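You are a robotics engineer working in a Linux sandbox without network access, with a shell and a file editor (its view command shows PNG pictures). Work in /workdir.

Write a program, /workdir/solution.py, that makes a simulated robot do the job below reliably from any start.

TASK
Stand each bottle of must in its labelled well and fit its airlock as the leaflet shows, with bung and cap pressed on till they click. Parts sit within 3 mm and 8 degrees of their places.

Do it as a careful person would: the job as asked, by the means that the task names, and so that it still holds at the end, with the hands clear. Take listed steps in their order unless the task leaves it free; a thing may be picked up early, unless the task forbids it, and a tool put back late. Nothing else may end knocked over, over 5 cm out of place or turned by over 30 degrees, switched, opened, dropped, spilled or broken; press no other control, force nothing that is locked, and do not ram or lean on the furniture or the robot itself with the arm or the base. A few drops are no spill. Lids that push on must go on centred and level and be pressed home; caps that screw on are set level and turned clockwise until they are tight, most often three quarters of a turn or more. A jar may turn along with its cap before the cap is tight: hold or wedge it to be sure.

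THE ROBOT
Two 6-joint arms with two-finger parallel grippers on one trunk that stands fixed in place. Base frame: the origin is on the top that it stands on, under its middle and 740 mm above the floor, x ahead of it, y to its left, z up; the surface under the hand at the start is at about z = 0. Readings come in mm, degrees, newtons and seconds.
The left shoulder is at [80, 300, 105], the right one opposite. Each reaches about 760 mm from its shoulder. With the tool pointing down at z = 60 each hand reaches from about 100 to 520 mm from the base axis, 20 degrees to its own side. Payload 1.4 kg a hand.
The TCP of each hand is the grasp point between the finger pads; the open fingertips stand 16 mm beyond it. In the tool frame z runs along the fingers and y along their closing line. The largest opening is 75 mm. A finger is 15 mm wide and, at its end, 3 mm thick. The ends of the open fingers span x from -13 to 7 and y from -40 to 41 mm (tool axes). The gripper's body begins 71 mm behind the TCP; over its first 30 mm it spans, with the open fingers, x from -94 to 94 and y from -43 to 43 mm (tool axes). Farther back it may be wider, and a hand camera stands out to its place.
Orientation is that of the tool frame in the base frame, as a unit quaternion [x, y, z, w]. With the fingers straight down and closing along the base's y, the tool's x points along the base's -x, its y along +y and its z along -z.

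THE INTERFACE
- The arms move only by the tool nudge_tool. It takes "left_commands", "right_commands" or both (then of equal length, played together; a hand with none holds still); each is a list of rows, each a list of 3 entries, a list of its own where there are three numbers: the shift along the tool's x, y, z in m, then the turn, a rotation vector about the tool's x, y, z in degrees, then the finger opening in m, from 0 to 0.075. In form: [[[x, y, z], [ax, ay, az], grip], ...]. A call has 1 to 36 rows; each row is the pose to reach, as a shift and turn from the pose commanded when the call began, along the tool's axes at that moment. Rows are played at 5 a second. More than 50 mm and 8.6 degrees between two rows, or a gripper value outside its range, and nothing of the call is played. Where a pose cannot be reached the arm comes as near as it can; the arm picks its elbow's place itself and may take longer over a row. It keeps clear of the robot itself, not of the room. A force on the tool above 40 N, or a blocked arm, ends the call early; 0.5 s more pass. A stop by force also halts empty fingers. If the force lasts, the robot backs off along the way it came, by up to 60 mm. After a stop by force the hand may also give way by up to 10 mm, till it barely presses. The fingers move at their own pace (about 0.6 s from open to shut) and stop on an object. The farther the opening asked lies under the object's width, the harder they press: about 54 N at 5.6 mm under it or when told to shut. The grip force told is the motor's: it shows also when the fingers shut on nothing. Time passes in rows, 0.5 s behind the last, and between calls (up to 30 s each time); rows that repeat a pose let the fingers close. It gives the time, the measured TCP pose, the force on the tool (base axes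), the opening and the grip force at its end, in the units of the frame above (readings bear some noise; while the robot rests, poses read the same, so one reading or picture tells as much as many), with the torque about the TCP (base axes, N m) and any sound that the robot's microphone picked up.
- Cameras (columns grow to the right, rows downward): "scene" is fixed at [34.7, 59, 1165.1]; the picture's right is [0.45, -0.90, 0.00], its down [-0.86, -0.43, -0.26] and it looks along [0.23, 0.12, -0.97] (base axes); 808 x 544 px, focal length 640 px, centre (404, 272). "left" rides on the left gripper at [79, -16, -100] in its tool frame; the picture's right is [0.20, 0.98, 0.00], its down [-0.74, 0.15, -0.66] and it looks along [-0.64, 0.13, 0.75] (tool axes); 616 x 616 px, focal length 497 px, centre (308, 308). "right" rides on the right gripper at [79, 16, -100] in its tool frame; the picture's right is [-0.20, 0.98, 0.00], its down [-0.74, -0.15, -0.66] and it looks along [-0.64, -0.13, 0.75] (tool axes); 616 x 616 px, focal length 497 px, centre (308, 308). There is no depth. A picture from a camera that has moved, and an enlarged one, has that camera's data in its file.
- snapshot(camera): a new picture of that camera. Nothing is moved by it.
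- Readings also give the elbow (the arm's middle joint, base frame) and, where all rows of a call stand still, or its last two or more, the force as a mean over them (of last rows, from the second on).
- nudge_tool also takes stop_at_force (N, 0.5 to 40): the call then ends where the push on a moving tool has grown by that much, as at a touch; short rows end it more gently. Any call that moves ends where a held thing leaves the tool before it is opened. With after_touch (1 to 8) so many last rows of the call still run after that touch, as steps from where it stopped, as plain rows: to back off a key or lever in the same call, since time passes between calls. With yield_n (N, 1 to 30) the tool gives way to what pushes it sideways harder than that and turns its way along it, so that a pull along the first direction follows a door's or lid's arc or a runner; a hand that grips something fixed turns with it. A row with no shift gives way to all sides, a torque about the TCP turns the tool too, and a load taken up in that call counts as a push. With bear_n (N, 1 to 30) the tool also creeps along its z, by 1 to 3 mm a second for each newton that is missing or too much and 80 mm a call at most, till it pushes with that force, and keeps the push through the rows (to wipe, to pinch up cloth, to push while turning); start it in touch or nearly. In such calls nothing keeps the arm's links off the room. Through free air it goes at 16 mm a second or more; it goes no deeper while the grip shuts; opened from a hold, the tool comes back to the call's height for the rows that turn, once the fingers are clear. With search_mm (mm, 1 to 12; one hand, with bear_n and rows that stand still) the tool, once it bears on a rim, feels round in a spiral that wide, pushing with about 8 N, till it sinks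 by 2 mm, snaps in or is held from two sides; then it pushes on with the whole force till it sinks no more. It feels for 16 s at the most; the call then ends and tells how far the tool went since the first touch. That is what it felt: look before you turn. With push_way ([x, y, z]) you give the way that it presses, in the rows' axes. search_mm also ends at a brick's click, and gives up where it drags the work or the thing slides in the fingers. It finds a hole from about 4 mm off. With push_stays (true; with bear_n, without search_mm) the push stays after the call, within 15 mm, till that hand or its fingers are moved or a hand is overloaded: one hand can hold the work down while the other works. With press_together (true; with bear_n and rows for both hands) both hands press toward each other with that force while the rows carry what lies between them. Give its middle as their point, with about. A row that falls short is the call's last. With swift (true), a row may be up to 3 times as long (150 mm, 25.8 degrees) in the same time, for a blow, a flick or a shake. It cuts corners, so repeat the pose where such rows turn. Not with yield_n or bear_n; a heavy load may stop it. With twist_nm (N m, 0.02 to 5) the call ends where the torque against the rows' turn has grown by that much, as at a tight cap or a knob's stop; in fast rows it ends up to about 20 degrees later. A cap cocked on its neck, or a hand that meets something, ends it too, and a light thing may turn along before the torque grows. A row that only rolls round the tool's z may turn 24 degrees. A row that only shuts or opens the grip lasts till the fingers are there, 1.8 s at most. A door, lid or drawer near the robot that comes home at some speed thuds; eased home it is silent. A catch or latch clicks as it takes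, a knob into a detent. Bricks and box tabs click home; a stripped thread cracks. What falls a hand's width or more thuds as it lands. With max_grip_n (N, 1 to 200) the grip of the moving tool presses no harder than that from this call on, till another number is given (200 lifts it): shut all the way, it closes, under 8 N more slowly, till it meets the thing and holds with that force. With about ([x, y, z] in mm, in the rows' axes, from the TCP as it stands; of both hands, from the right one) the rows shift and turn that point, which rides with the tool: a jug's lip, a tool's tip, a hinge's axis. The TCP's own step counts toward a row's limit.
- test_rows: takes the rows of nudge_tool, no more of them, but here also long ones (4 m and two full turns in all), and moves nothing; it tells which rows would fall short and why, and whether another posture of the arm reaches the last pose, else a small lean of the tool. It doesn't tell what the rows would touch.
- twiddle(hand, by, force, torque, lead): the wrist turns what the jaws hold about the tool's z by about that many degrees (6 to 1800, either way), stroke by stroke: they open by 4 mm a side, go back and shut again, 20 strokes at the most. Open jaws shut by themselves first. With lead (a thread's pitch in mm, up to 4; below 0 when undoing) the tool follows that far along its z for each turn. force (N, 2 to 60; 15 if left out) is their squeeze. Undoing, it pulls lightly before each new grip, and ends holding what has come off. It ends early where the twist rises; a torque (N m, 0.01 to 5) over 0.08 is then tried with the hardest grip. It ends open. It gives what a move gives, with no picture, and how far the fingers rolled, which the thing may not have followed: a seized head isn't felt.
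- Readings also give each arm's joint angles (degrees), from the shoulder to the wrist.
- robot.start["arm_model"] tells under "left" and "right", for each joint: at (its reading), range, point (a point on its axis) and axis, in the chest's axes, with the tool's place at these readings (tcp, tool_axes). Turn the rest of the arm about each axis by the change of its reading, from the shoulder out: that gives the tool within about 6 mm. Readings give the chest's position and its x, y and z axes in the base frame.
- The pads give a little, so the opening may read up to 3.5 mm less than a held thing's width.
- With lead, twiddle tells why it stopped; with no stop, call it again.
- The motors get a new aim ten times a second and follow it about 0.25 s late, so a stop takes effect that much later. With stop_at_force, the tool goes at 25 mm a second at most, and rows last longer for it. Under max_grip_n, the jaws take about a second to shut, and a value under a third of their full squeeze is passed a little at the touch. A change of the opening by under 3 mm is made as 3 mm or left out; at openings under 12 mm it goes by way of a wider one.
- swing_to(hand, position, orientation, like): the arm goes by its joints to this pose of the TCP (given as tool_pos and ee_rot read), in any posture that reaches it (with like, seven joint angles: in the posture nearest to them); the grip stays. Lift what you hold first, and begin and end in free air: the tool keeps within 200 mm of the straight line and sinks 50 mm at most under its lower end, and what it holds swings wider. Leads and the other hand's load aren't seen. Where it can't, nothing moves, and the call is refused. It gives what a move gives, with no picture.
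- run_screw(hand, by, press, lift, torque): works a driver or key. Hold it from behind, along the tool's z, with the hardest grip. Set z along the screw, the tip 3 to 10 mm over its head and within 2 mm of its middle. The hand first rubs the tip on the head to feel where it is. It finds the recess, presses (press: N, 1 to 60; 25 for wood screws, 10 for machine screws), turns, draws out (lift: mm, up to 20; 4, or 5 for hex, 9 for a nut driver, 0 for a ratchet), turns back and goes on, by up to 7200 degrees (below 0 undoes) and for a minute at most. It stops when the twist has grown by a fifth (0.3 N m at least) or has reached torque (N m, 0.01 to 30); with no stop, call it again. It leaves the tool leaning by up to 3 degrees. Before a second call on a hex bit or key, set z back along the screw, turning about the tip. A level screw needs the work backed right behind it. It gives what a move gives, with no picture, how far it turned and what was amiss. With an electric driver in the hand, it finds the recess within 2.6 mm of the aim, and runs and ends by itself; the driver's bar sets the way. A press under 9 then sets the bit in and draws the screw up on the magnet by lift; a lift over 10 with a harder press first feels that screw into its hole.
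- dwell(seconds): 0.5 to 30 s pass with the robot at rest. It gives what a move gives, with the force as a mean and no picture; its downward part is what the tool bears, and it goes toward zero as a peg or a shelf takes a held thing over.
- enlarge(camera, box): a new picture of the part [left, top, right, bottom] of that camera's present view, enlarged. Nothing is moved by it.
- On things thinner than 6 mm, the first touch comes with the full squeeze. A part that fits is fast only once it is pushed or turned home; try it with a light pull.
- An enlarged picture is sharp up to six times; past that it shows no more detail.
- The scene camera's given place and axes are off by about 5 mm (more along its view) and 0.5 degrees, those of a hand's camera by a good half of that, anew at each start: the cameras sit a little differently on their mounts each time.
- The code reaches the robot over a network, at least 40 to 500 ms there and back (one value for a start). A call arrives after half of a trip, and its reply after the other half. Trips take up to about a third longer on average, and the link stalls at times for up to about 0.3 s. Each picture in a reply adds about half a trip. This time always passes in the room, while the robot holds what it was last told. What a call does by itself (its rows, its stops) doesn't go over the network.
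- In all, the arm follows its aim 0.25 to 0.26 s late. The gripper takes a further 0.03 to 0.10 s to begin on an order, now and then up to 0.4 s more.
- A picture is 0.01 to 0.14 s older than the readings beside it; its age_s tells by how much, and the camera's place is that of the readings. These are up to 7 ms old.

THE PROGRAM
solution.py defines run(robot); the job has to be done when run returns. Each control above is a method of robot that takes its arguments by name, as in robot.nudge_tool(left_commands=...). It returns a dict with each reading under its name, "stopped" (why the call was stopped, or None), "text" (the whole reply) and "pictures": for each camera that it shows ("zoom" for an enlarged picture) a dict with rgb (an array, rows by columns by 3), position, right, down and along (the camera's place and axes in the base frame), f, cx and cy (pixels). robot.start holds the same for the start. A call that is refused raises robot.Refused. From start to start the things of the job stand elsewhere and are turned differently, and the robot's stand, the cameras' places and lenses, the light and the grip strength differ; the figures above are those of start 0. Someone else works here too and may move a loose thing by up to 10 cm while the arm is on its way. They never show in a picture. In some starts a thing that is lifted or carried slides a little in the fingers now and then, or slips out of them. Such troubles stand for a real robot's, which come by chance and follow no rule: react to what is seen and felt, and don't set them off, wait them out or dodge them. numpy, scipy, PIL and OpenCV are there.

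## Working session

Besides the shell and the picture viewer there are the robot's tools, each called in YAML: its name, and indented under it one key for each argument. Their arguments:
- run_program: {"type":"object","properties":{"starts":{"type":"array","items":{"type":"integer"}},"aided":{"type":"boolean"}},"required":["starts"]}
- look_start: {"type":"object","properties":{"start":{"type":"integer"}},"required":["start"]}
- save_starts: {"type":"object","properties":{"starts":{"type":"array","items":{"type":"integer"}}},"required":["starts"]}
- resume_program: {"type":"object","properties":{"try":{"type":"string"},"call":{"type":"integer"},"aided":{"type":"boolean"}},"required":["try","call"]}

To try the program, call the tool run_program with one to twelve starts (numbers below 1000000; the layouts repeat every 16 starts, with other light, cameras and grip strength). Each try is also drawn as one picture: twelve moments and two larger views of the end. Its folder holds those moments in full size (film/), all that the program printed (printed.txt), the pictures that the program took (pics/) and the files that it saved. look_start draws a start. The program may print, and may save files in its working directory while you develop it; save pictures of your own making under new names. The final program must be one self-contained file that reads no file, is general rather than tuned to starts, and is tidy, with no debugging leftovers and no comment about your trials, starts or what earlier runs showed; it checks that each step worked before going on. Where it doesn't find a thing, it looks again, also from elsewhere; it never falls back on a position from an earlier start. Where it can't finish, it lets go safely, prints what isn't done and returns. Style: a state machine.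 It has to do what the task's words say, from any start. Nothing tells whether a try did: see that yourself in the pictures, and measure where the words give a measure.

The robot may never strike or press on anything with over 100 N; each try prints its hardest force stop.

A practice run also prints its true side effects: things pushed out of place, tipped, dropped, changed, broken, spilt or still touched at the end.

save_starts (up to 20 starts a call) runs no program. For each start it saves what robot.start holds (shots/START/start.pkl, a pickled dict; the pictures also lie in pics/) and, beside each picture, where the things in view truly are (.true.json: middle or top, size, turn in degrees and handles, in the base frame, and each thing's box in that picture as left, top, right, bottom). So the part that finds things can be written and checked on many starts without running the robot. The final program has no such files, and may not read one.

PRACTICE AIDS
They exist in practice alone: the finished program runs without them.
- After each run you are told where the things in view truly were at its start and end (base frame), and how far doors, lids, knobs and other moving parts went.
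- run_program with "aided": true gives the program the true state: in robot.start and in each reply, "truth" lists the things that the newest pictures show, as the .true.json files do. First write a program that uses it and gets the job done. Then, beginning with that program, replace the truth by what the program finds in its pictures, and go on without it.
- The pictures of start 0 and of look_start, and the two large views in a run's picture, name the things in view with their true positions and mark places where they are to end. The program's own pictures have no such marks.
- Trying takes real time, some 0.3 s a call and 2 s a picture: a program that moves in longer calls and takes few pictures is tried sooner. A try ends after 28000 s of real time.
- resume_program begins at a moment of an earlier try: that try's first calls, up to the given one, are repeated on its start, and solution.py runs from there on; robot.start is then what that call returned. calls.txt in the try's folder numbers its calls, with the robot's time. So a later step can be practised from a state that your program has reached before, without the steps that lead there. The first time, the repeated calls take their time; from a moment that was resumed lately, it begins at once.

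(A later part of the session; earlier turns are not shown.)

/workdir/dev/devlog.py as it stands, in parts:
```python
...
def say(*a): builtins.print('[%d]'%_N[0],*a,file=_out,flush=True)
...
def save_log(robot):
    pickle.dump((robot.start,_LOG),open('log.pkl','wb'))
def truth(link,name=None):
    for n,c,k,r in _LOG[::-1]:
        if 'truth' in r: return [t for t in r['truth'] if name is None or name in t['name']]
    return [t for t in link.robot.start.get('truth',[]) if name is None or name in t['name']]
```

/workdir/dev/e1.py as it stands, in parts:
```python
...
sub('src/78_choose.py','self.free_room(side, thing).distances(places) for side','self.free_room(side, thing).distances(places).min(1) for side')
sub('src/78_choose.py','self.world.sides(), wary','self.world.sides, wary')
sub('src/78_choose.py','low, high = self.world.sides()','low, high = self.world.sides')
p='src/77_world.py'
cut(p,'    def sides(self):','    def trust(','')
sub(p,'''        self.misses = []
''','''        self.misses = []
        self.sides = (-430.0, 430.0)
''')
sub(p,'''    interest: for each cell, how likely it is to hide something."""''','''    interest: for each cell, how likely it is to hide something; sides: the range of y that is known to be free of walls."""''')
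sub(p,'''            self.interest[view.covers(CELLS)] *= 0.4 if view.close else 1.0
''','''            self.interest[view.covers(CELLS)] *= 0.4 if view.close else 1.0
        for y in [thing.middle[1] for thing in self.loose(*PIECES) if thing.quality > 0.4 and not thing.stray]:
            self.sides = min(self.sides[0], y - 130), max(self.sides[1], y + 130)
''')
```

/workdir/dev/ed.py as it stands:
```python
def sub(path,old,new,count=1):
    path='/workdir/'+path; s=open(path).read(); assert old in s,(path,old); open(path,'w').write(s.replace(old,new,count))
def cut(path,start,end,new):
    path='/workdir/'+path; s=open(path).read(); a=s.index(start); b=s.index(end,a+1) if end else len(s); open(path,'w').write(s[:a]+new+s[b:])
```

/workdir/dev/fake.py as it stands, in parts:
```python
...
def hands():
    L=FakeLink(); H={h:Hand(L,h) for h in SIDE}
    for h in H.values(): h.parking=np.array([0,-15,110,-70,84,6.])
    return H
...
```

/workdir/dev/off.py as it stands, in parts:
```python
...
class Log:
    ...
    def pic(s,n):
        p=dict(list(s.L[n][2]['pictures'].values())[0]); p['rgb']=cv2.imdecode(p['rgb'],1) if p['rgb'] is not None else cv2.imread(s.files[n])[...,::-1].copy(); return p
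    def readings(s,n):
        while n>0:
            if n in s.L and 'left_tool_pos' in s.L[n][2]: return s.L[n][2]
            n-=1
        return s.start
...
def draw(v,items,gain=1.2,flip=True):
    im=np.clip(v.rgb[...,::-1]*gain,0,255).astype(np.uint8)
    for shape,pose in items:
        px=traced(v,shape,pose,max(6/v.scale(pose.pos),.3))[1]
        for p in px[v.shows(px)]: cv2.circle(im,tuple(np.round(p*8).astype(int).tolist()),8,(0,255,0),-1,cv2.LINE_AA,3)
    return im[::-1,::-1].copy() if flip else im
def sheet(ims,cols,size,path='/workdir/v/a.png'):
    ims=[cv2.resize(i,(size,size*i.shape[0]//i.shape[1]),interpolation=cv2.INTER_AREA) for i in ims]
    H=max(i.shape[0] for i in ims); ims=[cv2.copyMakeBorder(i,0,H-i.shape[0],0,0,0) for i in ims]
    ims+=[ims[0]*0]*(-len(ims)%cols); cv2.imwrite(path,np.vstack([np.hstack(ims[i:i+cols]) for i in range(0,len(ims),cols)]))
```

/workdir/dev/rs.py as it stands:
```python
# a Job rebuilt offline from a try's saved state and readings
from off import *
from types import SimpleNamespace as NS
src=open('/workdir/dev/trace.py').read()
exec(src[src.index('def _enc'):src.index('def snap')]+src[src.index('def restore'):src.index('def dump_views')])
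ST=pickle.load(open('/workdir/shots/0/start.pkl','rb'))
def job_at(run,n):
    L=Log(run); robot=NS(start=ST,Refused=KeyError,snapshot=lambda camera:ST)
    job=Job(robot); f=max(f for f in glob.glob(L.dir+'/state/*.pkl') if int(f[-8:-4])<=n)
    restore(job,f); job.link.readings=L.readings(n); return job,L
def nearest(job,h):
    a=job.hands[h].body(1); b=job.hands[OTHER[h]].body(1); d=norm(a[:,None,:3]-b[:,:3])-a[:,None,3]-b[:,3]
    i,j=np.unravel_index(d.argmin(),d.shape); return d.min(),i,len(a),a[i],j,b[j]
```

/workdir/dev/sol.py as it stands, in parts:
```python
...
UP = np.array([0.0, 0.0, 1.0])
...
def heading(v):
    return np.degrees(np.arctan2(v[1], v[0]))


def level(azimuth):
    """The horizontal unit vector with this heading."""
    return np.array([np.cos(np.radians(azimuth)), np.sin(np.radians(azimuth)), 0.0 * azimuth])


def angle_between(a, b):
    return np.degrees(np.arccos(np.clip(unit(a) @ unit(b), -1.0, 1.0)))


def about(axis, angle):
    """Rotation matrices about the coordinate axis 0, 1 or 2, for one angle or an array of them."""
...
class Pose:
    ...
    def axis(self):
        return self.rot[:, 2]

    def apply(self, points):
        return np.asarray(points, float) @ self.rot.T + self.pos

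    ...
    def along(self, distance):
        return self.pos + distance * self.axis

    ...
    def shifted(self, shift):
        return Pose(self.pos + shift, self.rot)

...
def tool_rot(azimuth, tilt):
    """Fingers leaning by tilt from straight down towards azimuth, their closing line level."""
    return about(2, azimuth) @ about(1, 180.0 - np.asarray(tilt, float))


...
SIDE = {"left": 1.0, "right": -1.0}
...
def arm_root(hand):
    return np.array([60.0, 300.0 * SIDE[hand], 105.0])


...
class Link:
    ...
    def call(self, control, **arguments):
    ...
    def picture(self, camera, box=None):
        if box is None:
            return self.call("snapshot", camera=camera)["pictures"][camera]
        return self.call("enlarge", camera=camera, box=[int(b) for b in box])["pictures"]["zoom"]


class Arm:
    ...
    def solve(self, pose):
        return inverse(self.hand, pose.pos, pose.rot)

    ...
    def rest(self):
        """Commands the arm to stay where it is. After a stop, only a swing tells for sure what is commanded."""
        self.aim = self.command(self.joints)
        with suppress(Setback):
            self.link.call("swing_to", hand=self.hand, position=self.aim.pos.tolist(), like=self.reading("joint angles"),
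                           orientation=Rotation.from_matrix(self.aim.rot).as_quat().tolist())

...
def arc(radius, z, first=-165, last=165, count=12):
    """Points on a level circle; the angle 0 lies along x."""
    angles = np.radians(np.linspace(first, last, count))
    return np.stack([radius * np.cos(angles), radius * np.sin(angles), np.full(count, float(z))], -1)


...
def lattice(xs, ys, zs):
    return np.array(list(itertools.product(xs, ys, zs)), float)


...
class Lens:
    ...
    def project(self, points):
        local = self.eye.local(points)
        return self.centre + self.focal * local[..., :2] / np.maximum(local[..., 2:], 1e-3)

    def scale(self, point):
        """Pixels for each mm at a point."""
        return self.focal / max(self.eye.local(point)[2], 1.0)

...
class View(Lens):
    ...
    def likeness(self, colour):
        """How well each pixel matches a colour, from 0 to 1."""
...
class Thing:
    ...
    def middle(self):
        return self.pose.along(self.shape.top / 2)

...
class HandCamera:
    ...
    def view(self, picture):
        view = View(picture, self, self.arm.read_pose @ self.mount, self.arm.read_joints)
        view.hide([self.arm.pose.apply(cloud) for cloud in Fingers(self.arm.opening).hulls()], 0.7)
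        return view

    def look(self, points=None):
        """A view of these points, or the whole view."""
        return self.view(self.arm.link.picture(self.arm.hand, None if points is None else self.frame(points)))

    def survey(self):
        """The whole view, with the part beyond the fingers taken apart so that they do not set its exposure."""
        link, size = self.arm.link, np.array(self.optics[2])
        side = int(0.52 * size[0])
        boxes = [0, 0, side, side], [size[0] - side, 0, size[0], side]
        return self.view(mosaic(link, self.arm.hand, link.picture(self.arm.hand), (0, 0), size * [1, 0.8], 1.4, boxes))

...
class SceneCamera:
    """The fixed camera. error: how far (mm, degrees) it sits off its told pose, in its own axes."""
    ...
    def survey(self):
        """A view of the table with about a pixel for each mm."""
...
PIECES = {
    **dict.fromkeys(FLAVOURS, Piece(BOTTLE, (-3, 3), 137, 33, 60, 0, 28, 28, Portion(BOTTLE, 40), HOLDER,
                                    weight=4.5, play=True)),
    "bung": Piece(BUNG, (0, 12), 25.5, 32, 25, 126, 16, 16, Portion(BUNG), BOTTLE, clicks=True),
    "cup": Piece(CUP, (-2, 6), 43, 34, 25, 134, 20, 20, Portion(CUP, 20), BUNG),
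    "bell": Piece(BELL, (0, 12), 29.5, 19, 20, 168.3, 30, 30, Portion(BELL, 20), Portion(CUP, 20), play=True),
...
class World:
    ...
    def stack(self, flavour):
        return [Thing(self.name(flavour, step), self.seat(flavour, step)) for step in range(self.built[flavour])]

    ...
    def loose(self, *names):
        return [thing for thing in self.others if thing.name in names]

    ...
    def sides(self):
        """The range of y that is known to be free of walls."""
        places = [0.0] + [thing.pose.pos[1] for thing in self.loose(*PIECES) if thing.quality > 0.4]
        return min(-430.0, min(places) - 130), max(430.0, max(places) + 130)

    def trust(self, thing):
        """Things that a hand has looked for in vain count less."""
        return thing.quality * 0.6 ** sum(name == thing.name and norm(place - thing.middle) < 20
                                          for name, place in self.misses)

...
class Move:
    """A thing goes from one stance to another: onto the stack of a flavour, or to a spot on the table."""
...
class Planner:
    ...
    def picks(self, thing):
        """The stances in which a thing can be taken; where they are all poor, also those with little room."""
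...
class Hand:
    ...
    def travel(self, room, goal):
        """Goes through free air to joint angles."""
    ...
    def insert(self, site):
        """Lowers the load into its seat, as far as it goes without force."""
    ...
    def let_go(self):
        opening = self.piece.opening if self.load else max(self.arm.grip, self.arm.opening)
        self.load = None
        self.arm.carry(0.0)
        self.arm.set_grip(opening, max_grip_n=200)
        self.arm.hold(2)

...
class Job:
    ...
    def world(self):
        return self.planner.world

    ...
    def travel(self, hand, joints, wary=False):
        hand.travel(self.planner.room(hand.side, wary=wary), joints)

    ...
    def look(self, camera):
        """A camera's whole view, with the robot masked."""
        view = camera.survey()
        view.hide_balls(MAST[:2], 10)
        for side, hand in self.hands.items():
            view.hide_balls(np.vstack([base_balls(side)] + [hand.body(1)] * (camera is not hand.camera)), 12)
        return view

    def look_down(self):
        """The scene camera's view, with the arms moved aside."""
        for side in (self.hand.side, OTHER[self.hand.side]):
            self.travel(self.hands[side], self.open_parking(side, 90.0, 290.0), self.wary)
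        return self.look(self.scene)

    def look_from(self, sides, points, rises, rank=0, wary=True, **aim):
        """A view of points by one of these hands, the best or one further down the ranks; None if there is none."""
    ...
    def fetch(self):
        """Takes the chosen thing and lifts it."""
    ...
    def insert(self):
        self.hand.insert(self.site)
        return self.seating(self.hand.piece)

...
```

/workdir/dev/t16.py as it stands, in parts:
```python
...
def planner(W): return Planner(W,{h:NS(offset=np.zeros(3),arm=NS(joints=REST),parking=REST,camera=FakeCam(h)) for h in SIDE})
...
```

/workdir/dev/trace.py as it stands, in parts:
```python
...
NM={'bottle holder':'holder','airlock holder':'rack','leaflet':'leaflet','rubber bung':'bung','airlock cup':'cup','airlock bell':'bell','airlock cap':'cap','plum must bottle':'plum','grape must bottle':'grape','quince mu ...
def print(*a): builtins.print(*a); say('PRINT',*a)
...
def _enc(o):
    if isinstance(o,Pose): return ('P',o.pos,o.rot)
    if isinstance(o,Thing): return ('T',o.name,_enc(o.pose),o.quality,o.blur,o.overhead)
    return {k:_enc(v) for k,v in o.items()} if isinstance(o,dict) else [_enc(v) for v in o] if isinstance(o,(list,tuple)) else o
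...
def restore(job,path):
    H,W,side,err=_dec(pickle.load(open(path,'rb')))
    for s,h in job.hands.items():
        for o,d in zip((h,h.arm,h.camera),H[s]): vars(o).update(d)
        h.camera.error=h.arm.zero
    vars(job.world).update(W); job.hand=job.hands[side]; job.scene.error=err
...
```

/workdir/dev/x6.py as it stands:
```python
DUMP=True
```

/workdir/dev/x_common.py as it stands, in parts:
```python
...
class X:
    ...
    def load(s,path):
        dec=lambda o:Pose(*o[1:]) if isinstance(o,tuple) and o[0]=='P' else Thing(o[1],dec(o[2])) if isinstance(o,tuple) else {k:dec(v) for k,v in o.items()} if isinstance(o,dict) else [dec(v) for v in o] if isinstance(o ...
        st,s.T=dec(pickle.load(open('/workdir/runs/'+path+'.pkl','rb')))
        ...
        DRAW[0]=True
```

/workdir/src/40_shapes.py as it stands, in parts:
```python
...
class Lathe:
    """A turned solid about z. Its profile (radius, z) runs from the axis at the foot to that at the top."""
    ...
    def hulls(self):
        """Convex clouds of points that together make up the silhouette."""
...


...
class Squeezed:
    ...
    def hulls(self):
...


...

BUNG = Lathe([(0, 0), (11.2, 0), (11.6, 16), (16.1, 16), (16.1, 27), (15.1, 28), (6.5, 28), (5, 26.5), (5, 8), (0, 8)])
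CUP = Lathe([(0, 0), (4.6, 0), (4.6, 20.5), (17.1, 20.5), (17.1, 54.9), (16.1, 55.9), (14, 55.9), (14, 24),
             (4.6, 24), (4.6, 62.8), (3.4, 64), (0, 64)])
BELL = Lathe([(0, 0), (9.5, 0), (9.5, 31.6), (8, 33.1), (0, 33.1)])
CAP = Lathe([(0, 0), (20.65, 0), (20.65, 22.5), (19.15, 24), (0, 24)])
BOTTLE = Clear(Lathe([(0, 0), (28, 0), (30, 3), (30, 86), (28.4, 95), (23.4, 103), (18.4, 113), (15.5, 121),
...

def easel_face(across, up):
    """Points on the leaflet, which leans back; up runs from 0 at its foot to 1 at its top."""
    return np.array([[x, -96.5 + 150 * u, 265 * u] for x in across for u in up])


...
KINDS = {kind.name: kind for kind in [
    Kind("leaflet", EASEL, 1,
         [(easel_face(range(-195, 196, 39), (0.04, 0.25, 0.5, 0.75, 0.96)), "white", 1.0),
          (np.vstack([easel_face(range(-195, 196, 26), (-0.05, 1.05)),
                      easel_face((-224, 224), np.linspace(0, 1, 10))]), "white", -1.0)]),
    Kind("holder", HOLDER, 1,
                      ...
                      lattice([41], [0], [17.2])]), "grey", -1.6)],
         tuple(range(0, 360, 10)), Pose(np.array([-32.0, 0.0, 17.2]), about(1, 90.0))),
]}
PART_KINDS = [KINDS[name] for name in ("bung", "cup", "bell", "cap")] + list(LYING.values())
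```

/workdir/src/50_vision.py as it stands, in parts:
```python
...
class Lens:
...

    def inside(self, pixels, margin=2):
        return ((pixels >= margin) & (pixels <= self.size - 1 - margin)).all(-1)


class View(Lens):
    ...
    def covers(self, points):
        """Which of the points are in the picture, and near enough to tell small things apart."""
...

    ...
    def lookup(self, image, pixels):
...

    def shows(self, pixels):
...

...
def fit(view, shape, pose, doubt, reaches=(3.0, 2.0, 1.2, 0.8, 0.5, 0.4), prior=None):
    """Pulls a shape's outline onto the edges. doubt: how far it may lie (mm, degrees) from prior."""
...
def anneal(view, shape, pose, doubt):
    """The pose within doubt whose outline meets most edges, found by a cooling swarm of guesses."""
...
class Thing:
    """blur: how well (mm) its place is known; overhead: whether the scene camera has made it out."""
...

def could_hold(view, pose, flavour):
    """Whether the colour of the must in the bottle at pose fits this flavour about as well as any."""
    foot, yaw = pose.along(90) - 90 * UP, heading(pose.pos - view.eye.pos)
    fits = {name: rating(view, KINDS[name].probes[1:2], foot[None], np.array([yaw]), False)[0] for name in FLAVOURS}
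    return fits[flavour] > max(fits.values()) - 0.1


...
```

```bash
cd /workdir; export OMP_NUM_THREADS=1 OPENBLAS_NUM_THREADS=1; python3 - <<'E'
s=open('dev/e1.py').read()
s=s[:s.index("sub('src/78_choose.py','self.world.sides(), wary'")]
s+='''p='src/77_world.py'
cut(p,'    def sides(self):','    def trust(',"""    def sides(self):
        \\"\\"\\"The range of y that is known to be free of walls.\\"\\"\\"
        things = [thing for thing in self.loose(*PIECES) + self.taken if thing.quality > 0.4]
        ends = [thing.middle[1] + way * (45 if thing.stray else 130) for thing in things for way in (-1, 1)]
        return min([-430.0] + ends), max([430.0] + ends)

""")
sub(p,"        self.others = []\\n","        self.others, self.taken = [], []\\n")
sub(p,"    def lose(self, thing):","""    def take(self, thing):
        self.others.remove(thing)
        self.taken.append(thing)

    def lose(self, thing):""")
sub('src/90_job.py',"        self.world.others.remove(thing)\\n","        self.world.take(thing)\\n")
sub('src/50_vision.py',"    overhead: bool = False\\n","    overhead: bool = False\\n    stray: bool = False\\n")
'''
open('dev/e1.py','w').write(s)
E
cd dev; python3 e1.py; cd ..; cat dev/build.py dev/sol.py 2>/dev/null | head -20
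cat > dev/x7.py <<'E'
KEEP_PICS=True
def run(robot):
    job=Job(robot); JOB[0]=job
    try:
        restore(job,'/workdir/runs/042_start66/state/0075.pkl'); W=job.world; rnd=np.random.default_rng(0)
        for name,pitch,high in [('cap',100,150),('cap',60,220),('cap',0,250),('bung',100,120),('bung',60,200),('bung',0,250),('bell',70,60),('bell',100,160),('bell',0,220),('cup',90,200)]:
            try:
                opts=[(s.cost+abs(s.tilt-14)/7,t,s) for t in W.loose(name) for s in job.planner.picks(t).values()]
                _,t,s=min(opts,key=lambda o:o[0]); job.move=Move(t,s,s,None,None,0); job.fetch()
                h=job.hand; spot=np.array([rnd.uniform(250,420),SIDE[h.side]*rnd.uniform(-60,60)-120,high])
                az=heading(spot-arm_root(h.side)); tool=Pose(spot,tool_rot(az,min(s.tilt+pitch,88 if high>140 else 60)))
                job.travel(h,h.arm.solve(tool)); h.let_go(); job.link.call('dwell',seconds=2)
                say('DROPPED',name,spot)
            except Setback as e:
                say('FAILED',name,e); job.hand.let_go()
        job.look_down(); T=[t for t in truth(job.link) if NM.get(t['name'].rstrip(' 0123456789')) in('cap','bung','bell') or 'bell' in t['name'] or 'cap' in t['name'] or 'bung' in t['name']]
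        say('TRUTH',T)
        for t in T:
            p=np.array(t.get('middle',t.get('top')),float)
            for rank,facing in ((0,level(150)),(0,level(-110))):
                v=job.look_from(SIDE,p+arc(15,0,count=4),(35,70),rank,wary=False,facing=facing)
                if v is not None:
                    job.hand.camera.look(p+lattice((-40,40),(-40,40),(-10,30))); say('CLOSE',t['name'],p)
    except Exception:
        import traceback; say(traceback.format_exc()); raise
    finally: save_log(robot)
E
python3 dev/build.py devlog.py trace.py x7.py; python3 -c "
import json;d=json.load(open('/workdir/shots/0/pics/000_scene.true.json'));print(str(d)[:900])"
```

```text
import glob,sys
def build(tail=None,out='/workdir/solution.py'):
    s=''.join(open(f).read() for f in sorted(glob.glob('/workdir/src/*.py')))
    if tail: s+='\n\n'+''.join(open('/workdir/dev/'+t).read()+'\n' for t in tail)
    open(out,'w').write(s.rstrip()+'\n')
if __name__=='__main__':
    build(None,'/workdir/dev/sol.py'); build(sys.argv[1:] or None)
"""Stand three bottles of must in their labelled wells and fit their airlocks.

The scene camera gives a rough map of the table. Every grasp and every fit is then steered by the
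hand's own camera, which finds the outlines of the known parts. Lengths are in mm; angles are in
degrees unless a helper says otherwise.
"""
import itertools
from contextlib import contextmanager, suppress
from dataclasses import dataclass, field, replace

import cv2
import numpy as np
from scipy.ndimage import grey_dilation
{'time_s': 0.0, 'things': [{'name': 'bottle holder', 'centre': [294.0, 241.0, 19.0], 'size': [288.0, 96.0, 38.0], 'yaw': 76.0, 'tilt': 0, 'foot_top_z': [0.0, 38.0], 'box': [333, 211, 452, 345]}, {'name': 'plum must bottle', 'centre': [368.0, -8.0, 71.0], 'size': [60.0, 60.0, 142.0], 'yaw': -62.0, 'tilt': 0, 'foot_top_z': [0.0, 142.0], 'box': [497, 272, 538, 315]}, {'name': 'airlock cup', 'centre': [169.0, -84.0, 32.0], 'size': [34.0, 34.0, 64.0], 'yaw': 111.0, 'tilt': 0, 'foot_top_z': [0.0, 64.0], 'box': [499, 404, 521, 425]}, {'name': 'airlock bell', 'centre': [215.0, 55.0, 17.0], 'size': [19.0, 19.0, 33.0], 'yaw': 24.0, 'tilt': 0, 'foot_top_z': [0.0, 33.0], 'box': [442, 351, 454, 363]}, {'name': 'grape must bottle', 'centre': [486.0, 436.0, 71.0], 'size': [60.0, 60.0, 142.0], 'yaw': 124.0, 'tilt': 0, 'foot_top_z': [0.0, 142.0], 'box': [312, 108, 344, 160]}, {'name': 'airlock cup', 'cen
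```

```bash
cd /workdir; ls runs/042_start66/state | head -3; f=$(ls runs/042_start66/state | head -1); sed -i "s/0075.pkl/$f/; s/t.get('middle',t.get('top'))/t['centre']/" dev/x7.py; sed -i "s/o.quality,o.blur,o.overhead)/o.quality,o.blur,o.overhead,o.stray)/" dev/trace.py; python3 dev/build.py devlog.py trace.py x7.py; grep -n "ADJUST" runs/042_start66/dev.txt | cut -c1-100
```

```text
0070.pkl
0120.pkl
0180.pkl
11:[69]   ADJUST [695.  90.  -0.] [ 0.3 -0.1 -2.1 -0.   0.1  0.2] [ 0.1  0.2 -0.3  0.2  1.3 -1.8] [-
12:[69]   ADJUST [680.  75.  -0.] [ 0.4 -0.5 -4.9  0.1  0.   0.2] [ 0.1  0.1 -0.3 -0.   1.6 -1.9] [-
```

resume_program:
  try: "042_start66"
  call: 70
  aided: true

```text
start 66: the program crashed; ended at 171 s after 2 calls; force stops 0; side effects: none; picture: runs/043_start66/film.png
truly, at the start (base frame, mm): bottle holder middle [282.0, 137.0, 19.0], turned -85.0 degrees; plum must bottle middle [409.0, 84.0, 71.0], turned -105.0 degrees; airlock cup middle [501.0, -98.0, 40.0], turned -100.0 degrees; airlock bell middle [388.0, 196.0, 17.0], turned -169.0 degrees; grape must bottle middle [505.0, 281.0, 71.0], turned 120.0 degrees; airlock cup middle [425.0, -279.0, 32.0], turned -21.0 degrees; airlock bell middle [199.0, -212.0, 17.0], turned -9.0 degrees; quince must bottle middle [280.0, 513.0, 71.0], turned -130.0 degrees; airlock cup middle [128.0, -182.0, 32.0], turned -85.0 degrees; airlock bell middle [370.0, -92.0, 17.0], turned 77.0 degrees; rubber bung middle [110.0, 136.0, 14.0], turned 142.0 degrees; airlock cap middle [226.0, -56.0, 12.0], turned -53.0 degrees; airlock cap middle [394.0, -383.0, 12.0], turned 117.0 degrees; rubber bung middle [408.0, 284.0, 14.0], turned -107.0 degrees; airlock cap middle [216.0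, -345.0, 12.0], turned -65.0 degrees; airlock holder middle [510.0, -128.0, 15.0], turned -79.0 degrees
truly, at the end (base frame, mm): bottle holder middle [282.0, 137.0, 19.0], turned -85.0 degrees; plum must bottle middle [409.0, 84.0, 71.0], turned -105.0 degrees; airlock cup middle [501.0, -98.0, 40.0], turned -100.0 degrees; airlock bell middle [388.0, 196.0, 17.0], turned -169.0 degrees; grape must bottle middle [505.0, 281.0, 71.0], turned 120.0 degrees; airlock cup middle [425.0, -279.0, 32.0], turned -21.0 degrees; airlock bell middle [199.0, -212.0, 17.0], turned -9.0 degrees; quince must bottle middle [280.0, 513.0, 71.0], turned -130.0 degrees; airlock cup middle [128.0, -182.0, 32.0], turned -85.0 degrees; airlock bell middle [370.0, -92.0, 17.0], turned 77.0 degrees; rubber bung middle [110.0, 136.0, 14.0], turned 142.0 degrees; airlock cap middle [226.0, -56.0, 12.0], turned -53.0 degrees; rubber bung middle [303.0, 363.0, 14.0], turned 87.0 degrees; airlock cap middle [394.0, -383.0, 12.0], turned 117.0 degrees; rubber bung middle [408.0, 284.0, 14.0], turned -107.0 degrees; airlock cap middle [216.0, -345.0, 12.0], turned -65.0 degrees
Traceback (most recent call last):
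  File "solution.py", line 2940, in run
    job=Job(robot); JOB[0]=job
  File "solution.py", line 2400, in __init__
    self.overhead = camera_pose(robot.start["pictures"]["scene"]).pos
                                ~~~~~~~~~~~~~~~~~~~~~~~^^^^^^^^^
KeyError: 'scene'
```

```bash
cd /workdir; wc -l src/*.py | tail -12; python3 - <<'E'
import sys; sys.path.insert(0,'dev')
from ed import *
sub('dev/trace.py','def run(robot):\n    job=Job(robot)','''def new_job(robot):
    if 'scene' not in robot.start.get('pictures',{}): robot.start.setdefault('pictures',{})['scene']=robot.snapshot(camera='scene')['pictures']['scene']
    return Job(robot)
def run(robot):
    job=new_job(robot)''')
sub('dev/x7.py','job=Job(robot)','job=new_job(robot)')
E
python3 dev/build.py devlog.py trace.py x7.py
```

```text
   128 src/20_kin.py
   226 src/30_arm.py
   242 src/40_shapes.py
   405 src/50_vision.py
   205 src/60_cameras.py
   194 src/70_plan.py
   103 src/75_grasp.py
   238 src/77_world.py
   171 src/78_choose.py
   355 src/80_hand.py
   411 src/90_job.py
  2798 total
```

resume_program:
  try: "042_start66"
  call: 70
  aided: true

```text
start 66: the program ran to its end; ended at 531 s after 190 calls; force stops 0; side effects: none; picture: runs/044_start66/film.png
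truly, at the start (base frame, mm): bottle holder middle [282.0, 137.0, 19.0], turned -85.0 degrees; plum must bottle middle [409.0, 84.0, 71.0], turned -105.0 degrees; airlock cup middle [501.0, -98.0, 40.0], turned -100.0 degrees; airlock bell middle [388.0, 196.0, 17.0], turned -169.0 degrees; grape must bottle middle [505.0, 281.0, 71.0], turned 120.0 degrees; airlock cup middle [425.0, -279.0, 32.0], turned -21.0 degrees; airlock bell middle [199.0, -212.0, 17.0], turned -9.0 degrees; quince must bottle middle [280.0, 513.0, 71.0], turned -130.0 degrees; airlock cup middle [128.0, -182.0, 32.0], turned -85.0 degrees; airlock bell middle [370.0, -92.0, 17.0], turned 77.0 degrees; rubber bung middle [110.0, 136.0, 14.0], turned 142.0 degrees; airlock cap middle [226.0, -56.0, 12.0], turned -53.0 degrees; airlock cap middle [394.0, -383.0, 12.0], turned 117.0 degrees; rubber bung middle [408.0, 284.0, 14.0], turned -107.0 degrees; airlock cap middle [216.0, -345.0, 12.0], turned -65.0 degrees; airlock holder middle [510.0, -128.0, 15.0], turned -79.0 degrees
truly, at the end (base frame, mm):
```

```bash
cd /workdir; grep -E "DROPPED|FAILED|TRUTH|CLOSE|text:" runs/044_start66/dev.txt | cut -c1-200
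```

```text
[21]    text: None ['heard: thud']
[23] DROPPED cap [358.28 -92.37 150.  ]
[40]    text: None ['heard: thud']
[42] DROPPED cap [ 256.97 -178.02  220.  ]
[60] FAILED cap the right arm cannot reach there
[82] DROPPED bung [353.13 -92.46 120.  ]
[98]    text: None ['heard: thud']
[100] DROPPED bung [342.42 -67.79 200.  ]
[113] FAILED bung the left arm cannot reach there
[137] DROPPED bell [ 395.76 -175.97   60.  ]
[143] FAILED bell the bell is not to be seen where it should be
[162] FAILED bell the right arm cannot reach there
[180]    text: None ['heard: thud']
[182] DROPPED cup [ 396.74 -124.98  200.  ]
[189] TRUTH []
```

View /workdir/runs/044_start66/film.png

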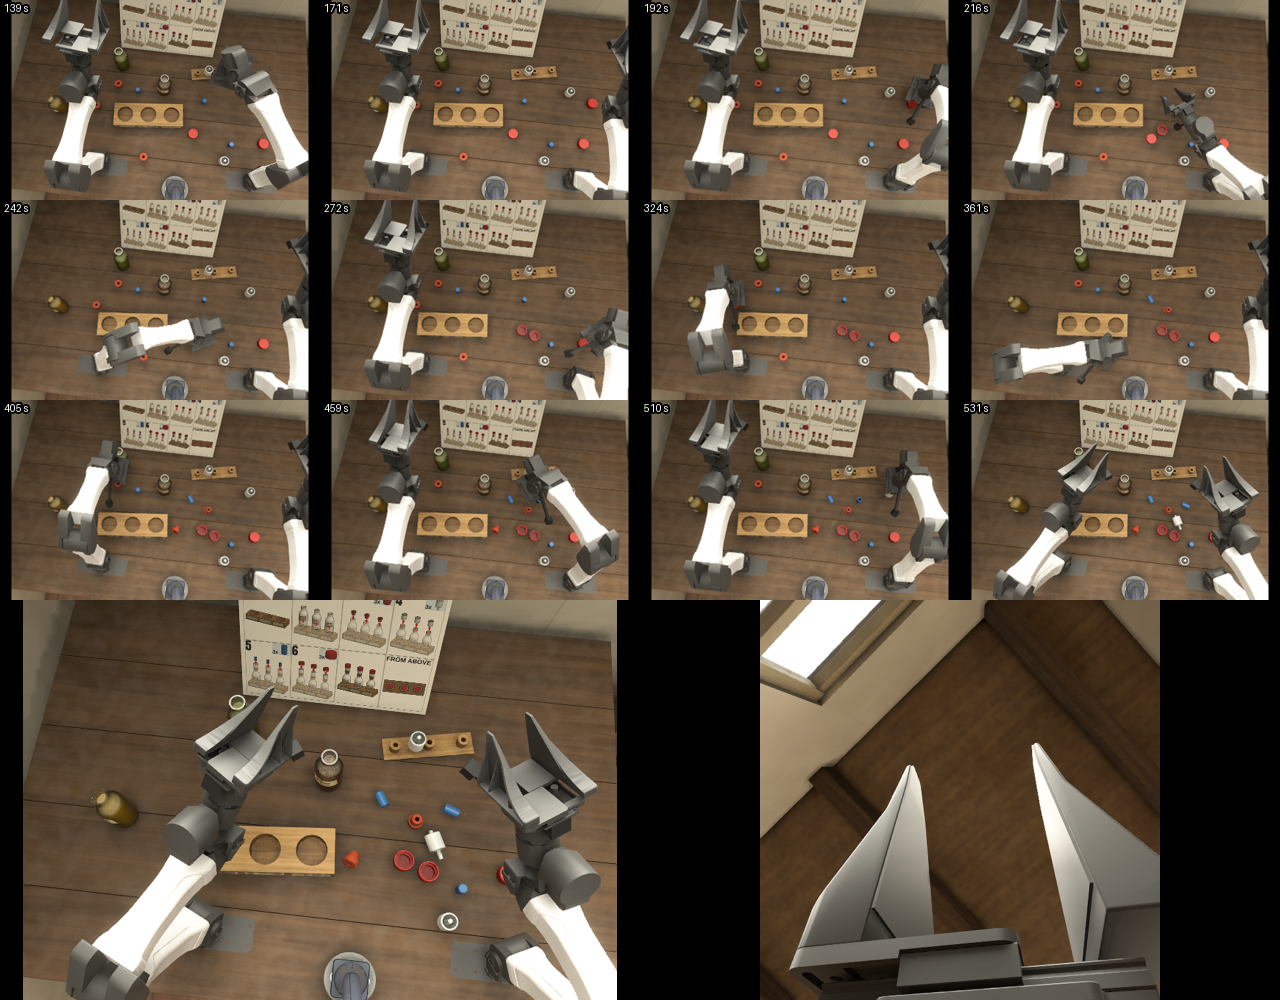

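```bash
cd /workdir; tail -2 runs/044_start66/calls.txt; cat > dev/x8.py <<'E'
KEEP_PICS=True
def run(robot):
    job=new_job(robot); JOB[0]=job
    try:
        restore(job,'/workdir/runs/042_start66/state/0070.pkl'); W=job.world
        for h in job.hands.values(): h.arm.grip=75.; h.arm.rest()
        job.link.picture('scene'); T=[t for t in truth(job.link) if any(w in t['name'] for w in('bell','cap','bung','cup'))]
        for t in T: say('TRUTH',t['name'],t['centre'],t['yaw'],t['tilt'])
        job.look(job.scene)
        for t in T:
            p=np.array(t['centre'],float)
            if t['tilt']<10: continue
            for rank,facing in ((0,level(140)),(0,level(-100))):
                v=job.look_from(SIDE,p+arc(15,0,count=4),(35,70),rank,wary=False,facing=facing)
                if v is not None:
                    job.hand.camera.look(p+lattice((-30,30),(-30,30),(-10,20))); say('CLOSE',t['name'],p)
    except Exception:
        import traceback; say(traceback.format_exc()); raise
    finally: save_log(robot)
E
python3 dev/build.py devlog.py trace.py x8.py
```

```text
259 530.5 s enlarge
260 530.7 s enlarge
```

resume_program:
  try: "044_start66"
  call: 260
  aided: true

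```text
start 66: the program ran to its end; ended at 536 s after 11 calls; force stops 0; side effects: none; picture: runs/045_start66/film.png
truly, at the start (base frame, mm): bottle holder middle [282.0, 137.0, 19.0], turned -85.0 degrees; plum must bottle middle [409.0, 84.0, 71.0], turned -105.0 degrees; airlock cup middle [501.0, -98.0, 40.0], turned -100.0 degrees; airlock bell middle [388.0, 196.0, 17.0], turned -169.0 degrees; grape must bottle middle [505.0, 281.0, 71.0], turned 120.0 degrees; airlock cup middle [425.0, -279.0, 32.0], turned -21.0 degrees; airlock bell middle [199.0, -212.0, 17.0], turned -9.0 degrees; quince must bottle middle [280.0, 513.0, 71.0], turned -130.0 degrees; airlock cup middle [128.0, -182.0, 32.0], turned -85.0 degrees; airlock bell middle [370.0, -92.0, 17.0], turned 77.0 degrees; rubber bung middle [110.0, 136.0, 14.0], turned 142.0 degrees; airlock cap middle [226.0, -56.0, 12.0], turned -53.0 degrees; airlock cap middle [394.0, -383.0, 12.0], turned 117.0 degrees; rubber bung middle [408.0, 284.0, 14.0], turned -107.0 degrees; airlock cap middle [216.0, -345.0, 12.0], turned -65.0 degrees; airlock holder middle [510.0, -128.0, 15.0], turned -79.0 degrees
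truly, at the end (base frame, mm):
```

```bash
cd /workdir; cat runs/045_start66/dev.txt | cut -c1-200; python3 - <<'E'
import pickle
s,L=pickle.load(open('runs/045_start66/log.pkl','rb'))
print(s.keys(), str(s.get('truth'))[:300])
for n,c,k,r in L: print(n,c,str(r.get('truth'))[:200])
E
```

```text
dict_keys(['stopped', 'text', 'time_s', 'left_tool_pos', 'left_ee_rot', 'left_contact_force', 'left_moment', 'left_opening', 'left_grasp_force', 'left_joint angles', 'left_elbow', 'right_tool_pos', 'right_ee_rot', 'right_contact_force', 'right_moment', 'right_opening', 'right_grasp_force', 'right_joint angles', 'right_elbow', 'chest position', 'chest axes', 'stops so far', '1.84 times; it has an f, cx and cy of its own', 'truth', 'pictures', 'arm_model']) []
1 snapshot []
2 snapshot []
3 swing_to []
4 swing_to []
5 snapshot []
6 snapshot []
7 enlarge []
8 enlarge []
9 enlarge []
10 enlarge []
```

```bash
cd /workdir; export OMP_NUM_THREADS=1 OPENBLAS_NUM_THREADS=1; cat > dev/t53.py <<'E'
from rs import *
class Replay:
    def __init__(s,L,n): s.L,s.n=L,n
    def picture(s,camera,box=None): s.n+=1; return s.L.pic(s.n-1)
def scene_view(L,n,err):
    c=SceneCamera(Replay(L,n)); c.error=err; return c.survey()
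if __name__=='__main__':
    job,_=job_at('042_start66',70); L=Log('045_start66'); v=scene_view(L,6,job.scene.error)
    for col in ('red','blue','white'):
        n,lab,st,cen=cv2.connectedComponentsWithStats((v.likeness(col)>.5).astype(np.uint8))
        for k in range(1,n):
            ray=v.eye.rot@np.append((cen[k]-v.centre)/v.focal,1); p=v.eye.pos+ray*(14-v.eye.pos[2])/ray[2]
            a=st[k,4]/v.scale(p)**2
            if 200<a<3000 and 100<p[0]<560 and -330<p[1]<100: print(col,p.round(),round(a))
    px=v.project([[480,100,0],[100,-330,0]]).astype(int)
    im=np.clip(v.rgb[px[0,1]:px[1,1],px[0,0]:px[1,0],::-1]*1.2,0,255).astype(np.uint8); sheet([im],1,900)
E
python3 dev/t53.py
```

```text
red [455. -63.  14.] 954
red [327. -60.  14.] 881
red [292. -34.  14.] 1636
red [225. -74.  14.] 1613
blue [422. -61.  14.] 623
blue [ 385. -207.   14.] 645
blue [ 203. -219.   14.] 367
white [ 521. -107.   14.] 1291
white [460.  84.  14.] 762
white [ 399. -297.   14.] 1078
white [ 277. -192.   14.] 1681
white [ 263. -325.   14.] 616
white [ 133. -193.   14.] 1366
```

View /workdir/v/a.png

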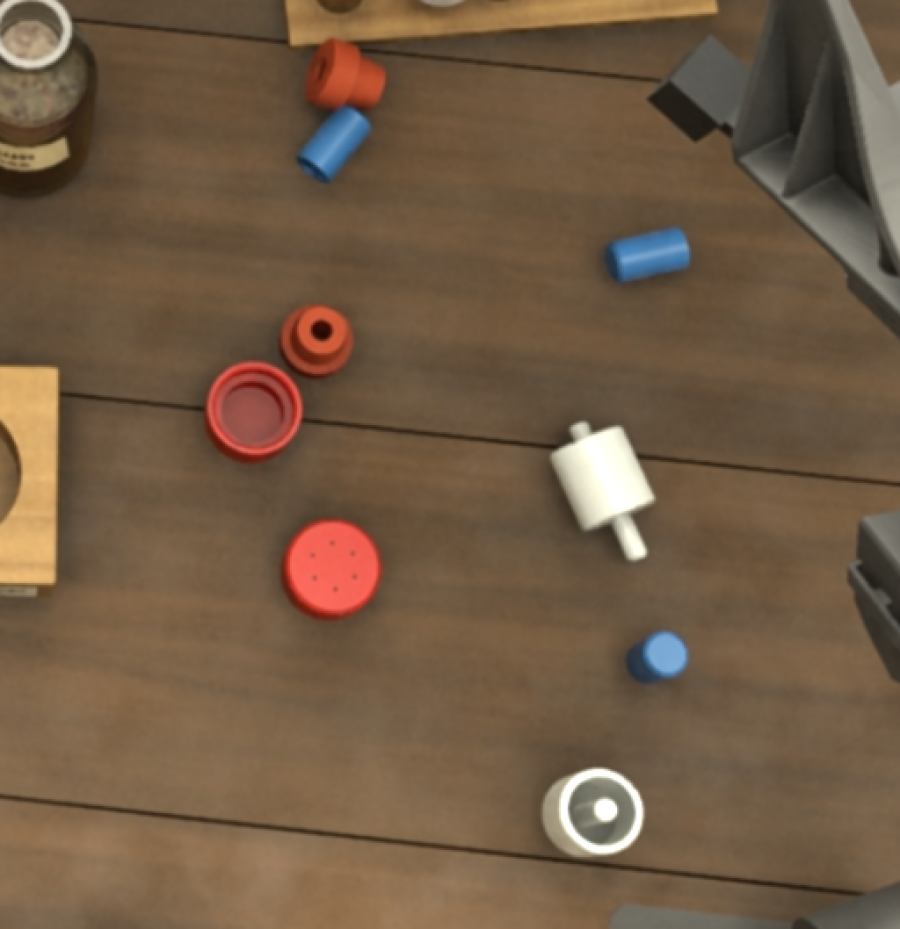

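```bash
cd /workdir; python3 - <<'E'
import sys; sys.path.insert(0,'dev')
from ed import *
cut('dev/x8.py',"        job.link.picture('scene')","        job.look(job.scene)","""        T=[dict(name=n,centre=[x,y,12],tilt=90) for n,x,y in (('bung',455,-63),('bung',327,-60),('cap',292,-34),('cap',225,-74),('bell',422,-61),('bell',385,-207))]
""")
sub('dev/x8.py',"((0,level(140)),(0,level(-100)))","((0,level(140)),(0,level(-100)),(2,level(90)))")
E
python3 dev/build.py devlog.py trace.py x8.py
```

```text
(no output)
```

resume_program:
  try: "044_start66"
  call: 260

```text
start 66: the program ran to its end; ended at 758 s after 118 calls; force stops 0; side effects: none; picture: runs/046_start66/film.png
truly, at the start (base frame, mm): bottle holder middle [282.0, 137.0, 19.0], turned -85.0 degrees; plum must bottle middle [409.0, 84.0, 71.0], turned -105.0 degrees; airlock cup middle [501.0, -98.0, 40.0], turned -100.0 degrees; airlock bell middle [388.0, 196.0, 17.0], turned -169.0 degrees; grape must bottle middle [505.0, 281.0, 71.0], turned 120.0 degrees; airlock cup middle [425.0, -279.0, 32.0], turned -21.0 degrees; airlock bell middle [199.0, -212.0, 17.0], turned -9.0 degrees; quince must bottle middle [280.0, 513.0, 71.0], turned -130.0 degrees; airlock cup middle [128.0, -182.0, 32.0], turned -85.0 degrees; airlock bell middle [370.0, -92.0, 17.0], turned 77.0 degrees; rubber bung middle [110.0, 136.0, 14.0], turned 142.0 degrees; airlock cap middle [226.0, -56.0, 12.0], turned -53.0 degrees; airlock cap middle [394.0, -383.0, 12.0], turned 117.0 degrees; rubber bung middle [408.0, 284.0, 14.0], turned -107.0 degrees; airlock cap middle [216.0, -345.0, 12.0], turned -65.0 degrees; airlock holder middle [510.0, -128.0, 15.0], turned -79.0 degrees
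truly, at the end (base frame, mm):
```

```bash
cd /workdir; export OMP_NUM_THREADS=1 OPENBLAS_NUM_THREADS=1; python3 - <<'E'
import sys; sys.path.insert(0,'dev')
from off import *
L=Log('046_start66'); N=[int(l[1:l.index(']')]) for l in open(L.dir+'/dev.txt') if 'CLOSE' in l]; print(N)
sheet([np.clip(L.pic(n)['rgb'][::-1,::-1,::-1]*1.2,0,255).astype(np.uint8) for n in N],6,230)
E
```

```text
[15, 21, 27, 32, 38, 45, 50, 56, 62, 67, 74, 82, 87, 94, 100, 105, 111, 117]
```

View /workdir/v/a.png

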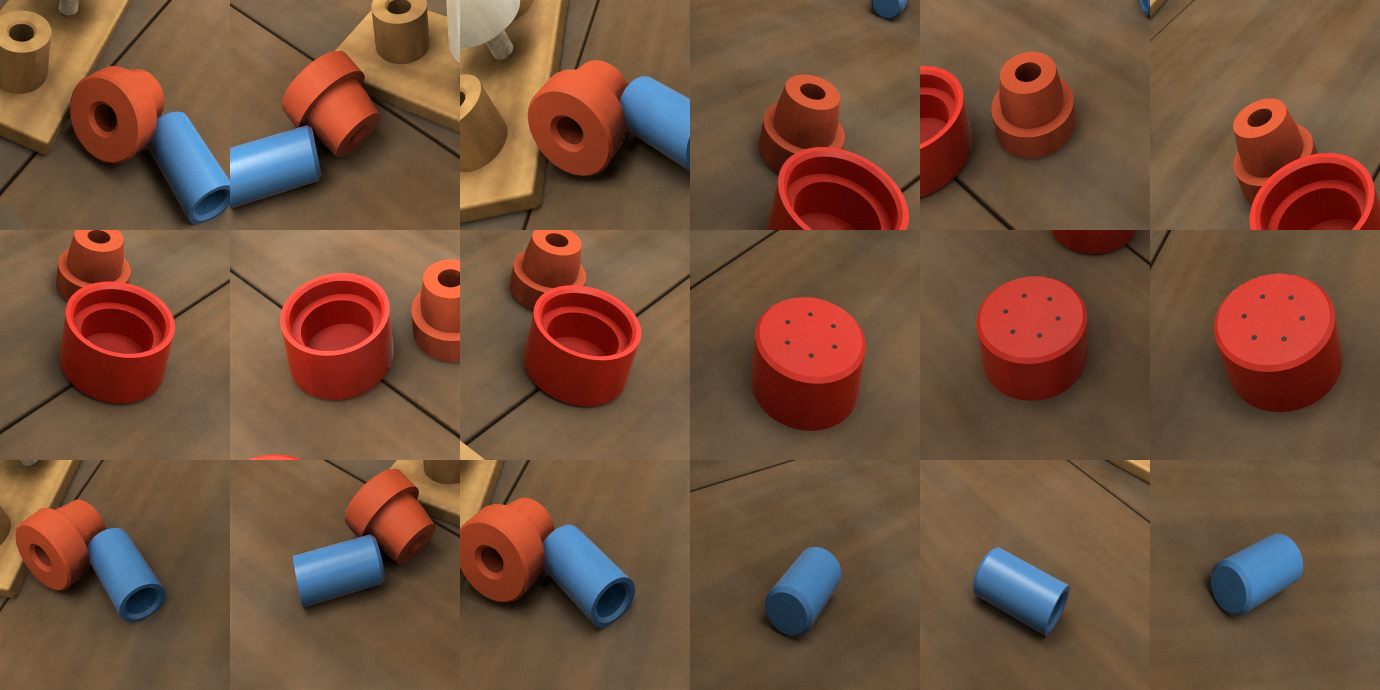

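```bash
cd /workdir; export OMP_NUM_THREADS=1 OPENBLAS_NUM_THREADS=1; cat > dev/e2.py <<'E'
from ed import *
p='src/40_shapes.py'
sub(p,'BELL = Lathe([(0, 0), (9.5, 0),','BELL = Lathe([(0, 30), (6.4, 30), (6.4, 2), (8.4, 0), (9.5, 0),')
sub(p,'CAP = Lathe([(0, 0), (20.65, 0),','CAP = Lathe([(0, 22), (14.5, 22), (14.5, 8), (17.6, 8), (17.6, 0), (20.65, 0),')
sub(p,'BUNG = Lathe([(0, 0), (11.2, 0),','BUNG = Lathe([(0, 8), (5, 8), (5, 0), (11.2, 0),')
sub(p,'(5, 26.5), (5, 8), (0, 8)])','(5, 26.5), (5, 9), (0, 9)])')
sub(p,'''def easel_face(''','''def resting(shape, axis):
    """A turned solid with about this axis at rest on the table, its middle over the origin."""
    lean = angle_between(axis, UP)
    lean = next((square for square in (0, 90, 180) if abs(lean - square) < 20), lean)
    rot = about(2, heading(axis)) @ about(1, lean)
    lowest = (shape.profile @ rot[2, ::2]).min()
    return Pose(-shape.top / 2 * rot[:, 2] * [1, 1, 0] - lowest * UP, rot)


def easel_face(''')
sub(p,'Pose(np.array([-32.0, 0.0, 17.2]), about(1, 90.0))),','resting(CUP, level(0.0))),')
sub(p,'PART_KINDS =','''BODY_COLOURS = {"bung": "red", "cup": "grey", "bell": "blue", "cap": "red"}
TUMBLES = [UP, -UP] + [about(2, yaw) @ about(1, lean) @ UP for lean in (50, 90, 130) for yaw in range(0, 360, 20)]
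PART_KINDS =''')
p='src/50_vision.py'
sub(p,'''    def inside(self, pixels''','''    def ground(self, pixel, height):
        """The point at this height that shows at a pixel."""
        ray = self.eye.rot @ np.append((pixel - self.centre) / self.focal, 1.0)
        return self.eye.pos + ray * (height - self.eye.pos[2]) / min(ray[2], -1e-3)

    def inside(self, pixels''')
sub(p,'''def could_hold(''','''def silhouette_match(view, name, pose):
    """How well a piece's silhouette can be laid on its colour by a small shift along the table, and that pose."""
    shape = KINDS[name].shape
    middle = pose.along(shape.top / 2)
    centre, step = view.project(middle), 1.5 * view.scale(middle)
    inside = np.zeros((61, 61), np.uint8)
    for cloud in shape.hulls():
        corners = np.round((view.project(pose.apply(cloud)) - centre) / step + 30).astype(np.int32)
        cv2.fillConvexPoly(inside, cv2.convexHull(corners), 1)
    ring = cv2.dilate(inside, np.ones((7, 7), np.uint8)) - inside
    pixels = centre + step * np.stack(np.meshgrid(*[np.arange(-45, 46)] * 2), -1)
    seen = np.where(view.shows(pixels), view.lookup(view.likeness(BODY_COLOURS[name]), pixels), 0.4)
    scores = cv2.matchTemplate(np.float32(seen), np.float32(inside / inside.sum() - ring / ring.sum()), cv2.TM_CCORR)
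    _, score, _, best = cv2.minMaxLoc(scores)
    return score, pose.shifted(view.ground(centre + step * (np.array(best) - 15), middle[2]) - middle)


def tumbled(view, name, place):
    """A piece near a place of the table, in whatever pose it has come to rest."""
    shape, things = KINDS[name].shape, []
    guesses = [silhouette_match(view, name, resting(shape, axis).shifted(place * [1, 1, 0])) for axis in TUMBLES]
    for match, pose in guesses[:2] + sorted(guesses[2:], key=lambda guess: -guess[0])[:14]:
        doubt = np.array([3, 3, 6 if view.close else 1, 10, 10, 10])
        result = fit(view, shape, anneal(view, shape, pose, doubt), 2 * doubt, (1.0, 0.7, 0.5, 0.4, 0.3))
        propped = 0.15 < abs(result.pose.axis[2]) < 0.95 and name != "bung"
        things.append(Thing(name, result.pose, (0.5 + match / 2) * result.support - 0.04 * propped, stray=True))
    return max(things, key=lambda thing: thing.quality)


def detect_strays(view, name):
    """The pieces of this name that lie anyhow, found from the patches of their colour."""
    shape, things = KINDS[name].shape, []
    coloured = (view.likeness(BODY_COLOURS[name]) > 0.5) & (view.hidden == 0)
    _, _, sizes, centres = cv2.connectedComponentsWithStats(coloured.astype(np.uint8))
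    for area, centre in zip(sizes[1:, cv2.CC_STAT_AREA], centres[1:]):
        place = view.ground(centre, shape.radius)
        share = area / view.scale(place) ** 2 / (2 * shape.radius * shape.top)
        if 0.3 < share < 4.0 and view.covers(place) and 0 < place[0] < 760:
            things.append(tumbled(view, name, place))
    return [thing for thing in things if thing.quality > 0.4]


def could_hold(''')
E
cd dev; python3 e2.py; cd ..; python3 dev/build.py devlog.py trace.py x6.py; cat > dev/t54.py <<'E'
from t53 import *
import time
L=Log('046_start66'); job,_=job_at('042_start66',70)
N=[15, 21, 27, 32, 38, 45, 50, 56, 62, 67, 74, 82, 87, 94, 100, 105, 111, 117]
T=[t for t in (('bung',455,-63),('bung',327,-60),('cap',292,-34),('cap',225,-74),('bell',422,-61),('bell',385,-207)) for _ in range(3)]
def hview(n):
    job.link.readings=L.readings(n); return job.hands[L.L[n][1]['camera']].camera.view(L.pic(n))
if __name__=='__main__':
  ims=[]
  for n,(name,x,y) in zip(N,T):
    v=hview(n); t0=time.time(); t=tumbled(v,name,np.array([x,y,0.]))
    print(n,name,'%.2f'%t.quality,t.middle.round(),'lean %.0f yaw %.0f'%(angle_between(t.pose.axis,UP),heading(t.pose.axis)),'%.1fs'%(time.time()-t0))
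    ims.append(draw(v,[(t.shape,t.pose)]))
  sheet(ims,6,250)
E
python3 dev/t54.py
```

```text
15 bung 0.76 [452. -64.  15.] lean 73 yaw 83 1.0s
21 bung 0.59 [450. -62.  16.] lean 72 yaw 84 1.0s
27 bung 0.76 [453. -64.  16.] lean 72 yaw 84 1.1s
32 bung 0.49 [327. -62.  16.] lean 179 yaw 149 0.9s
38 bung 0.62 [326. -57.  15.] lean 179 yaw -116 0.9s
45 bung 0.45 [327. -62.  16.] lean 179 yaw 163 1.0s
50 cap 0.72 [289. -34.  15.] lean 1 yaw 78 1.1s
56 cap 0.76 [289. -32.  17.] lean 0 yaw -160 1.1s
62 cap 0.67 [288. -35.  15.] lean 1 yaw 79 1.1s
67 cap 0.95 [224. -76.  15.] lean 1 yaw 83 1.2s
74 cap 0.94 [225. -73.  15.] lean 0 yaw -178 1.1s
82 cap 0.94 [223. -75.  14.] lean 1 yaw 65 1.2s
87 bell 0.76 [419. -60.  11.] lean 92 yaw 147 0.7s
94 bell 0.91 [419. -59.  11.] lean 89 yaw -32 0.7s
100 bell 0.71 [420. -59.  12.] lean 92 yaw 147 0.7s
105 bell 0.85 [ 384. -207.   14.] lean 90 yaw 110 0.7s
111 bell 0.71 [ 381. -208.   10.] lean 91 yaw -70 0.7s
117 bell 0.89 [ 383. -207.   14.] lean 90 yaw 110 0.7s
```

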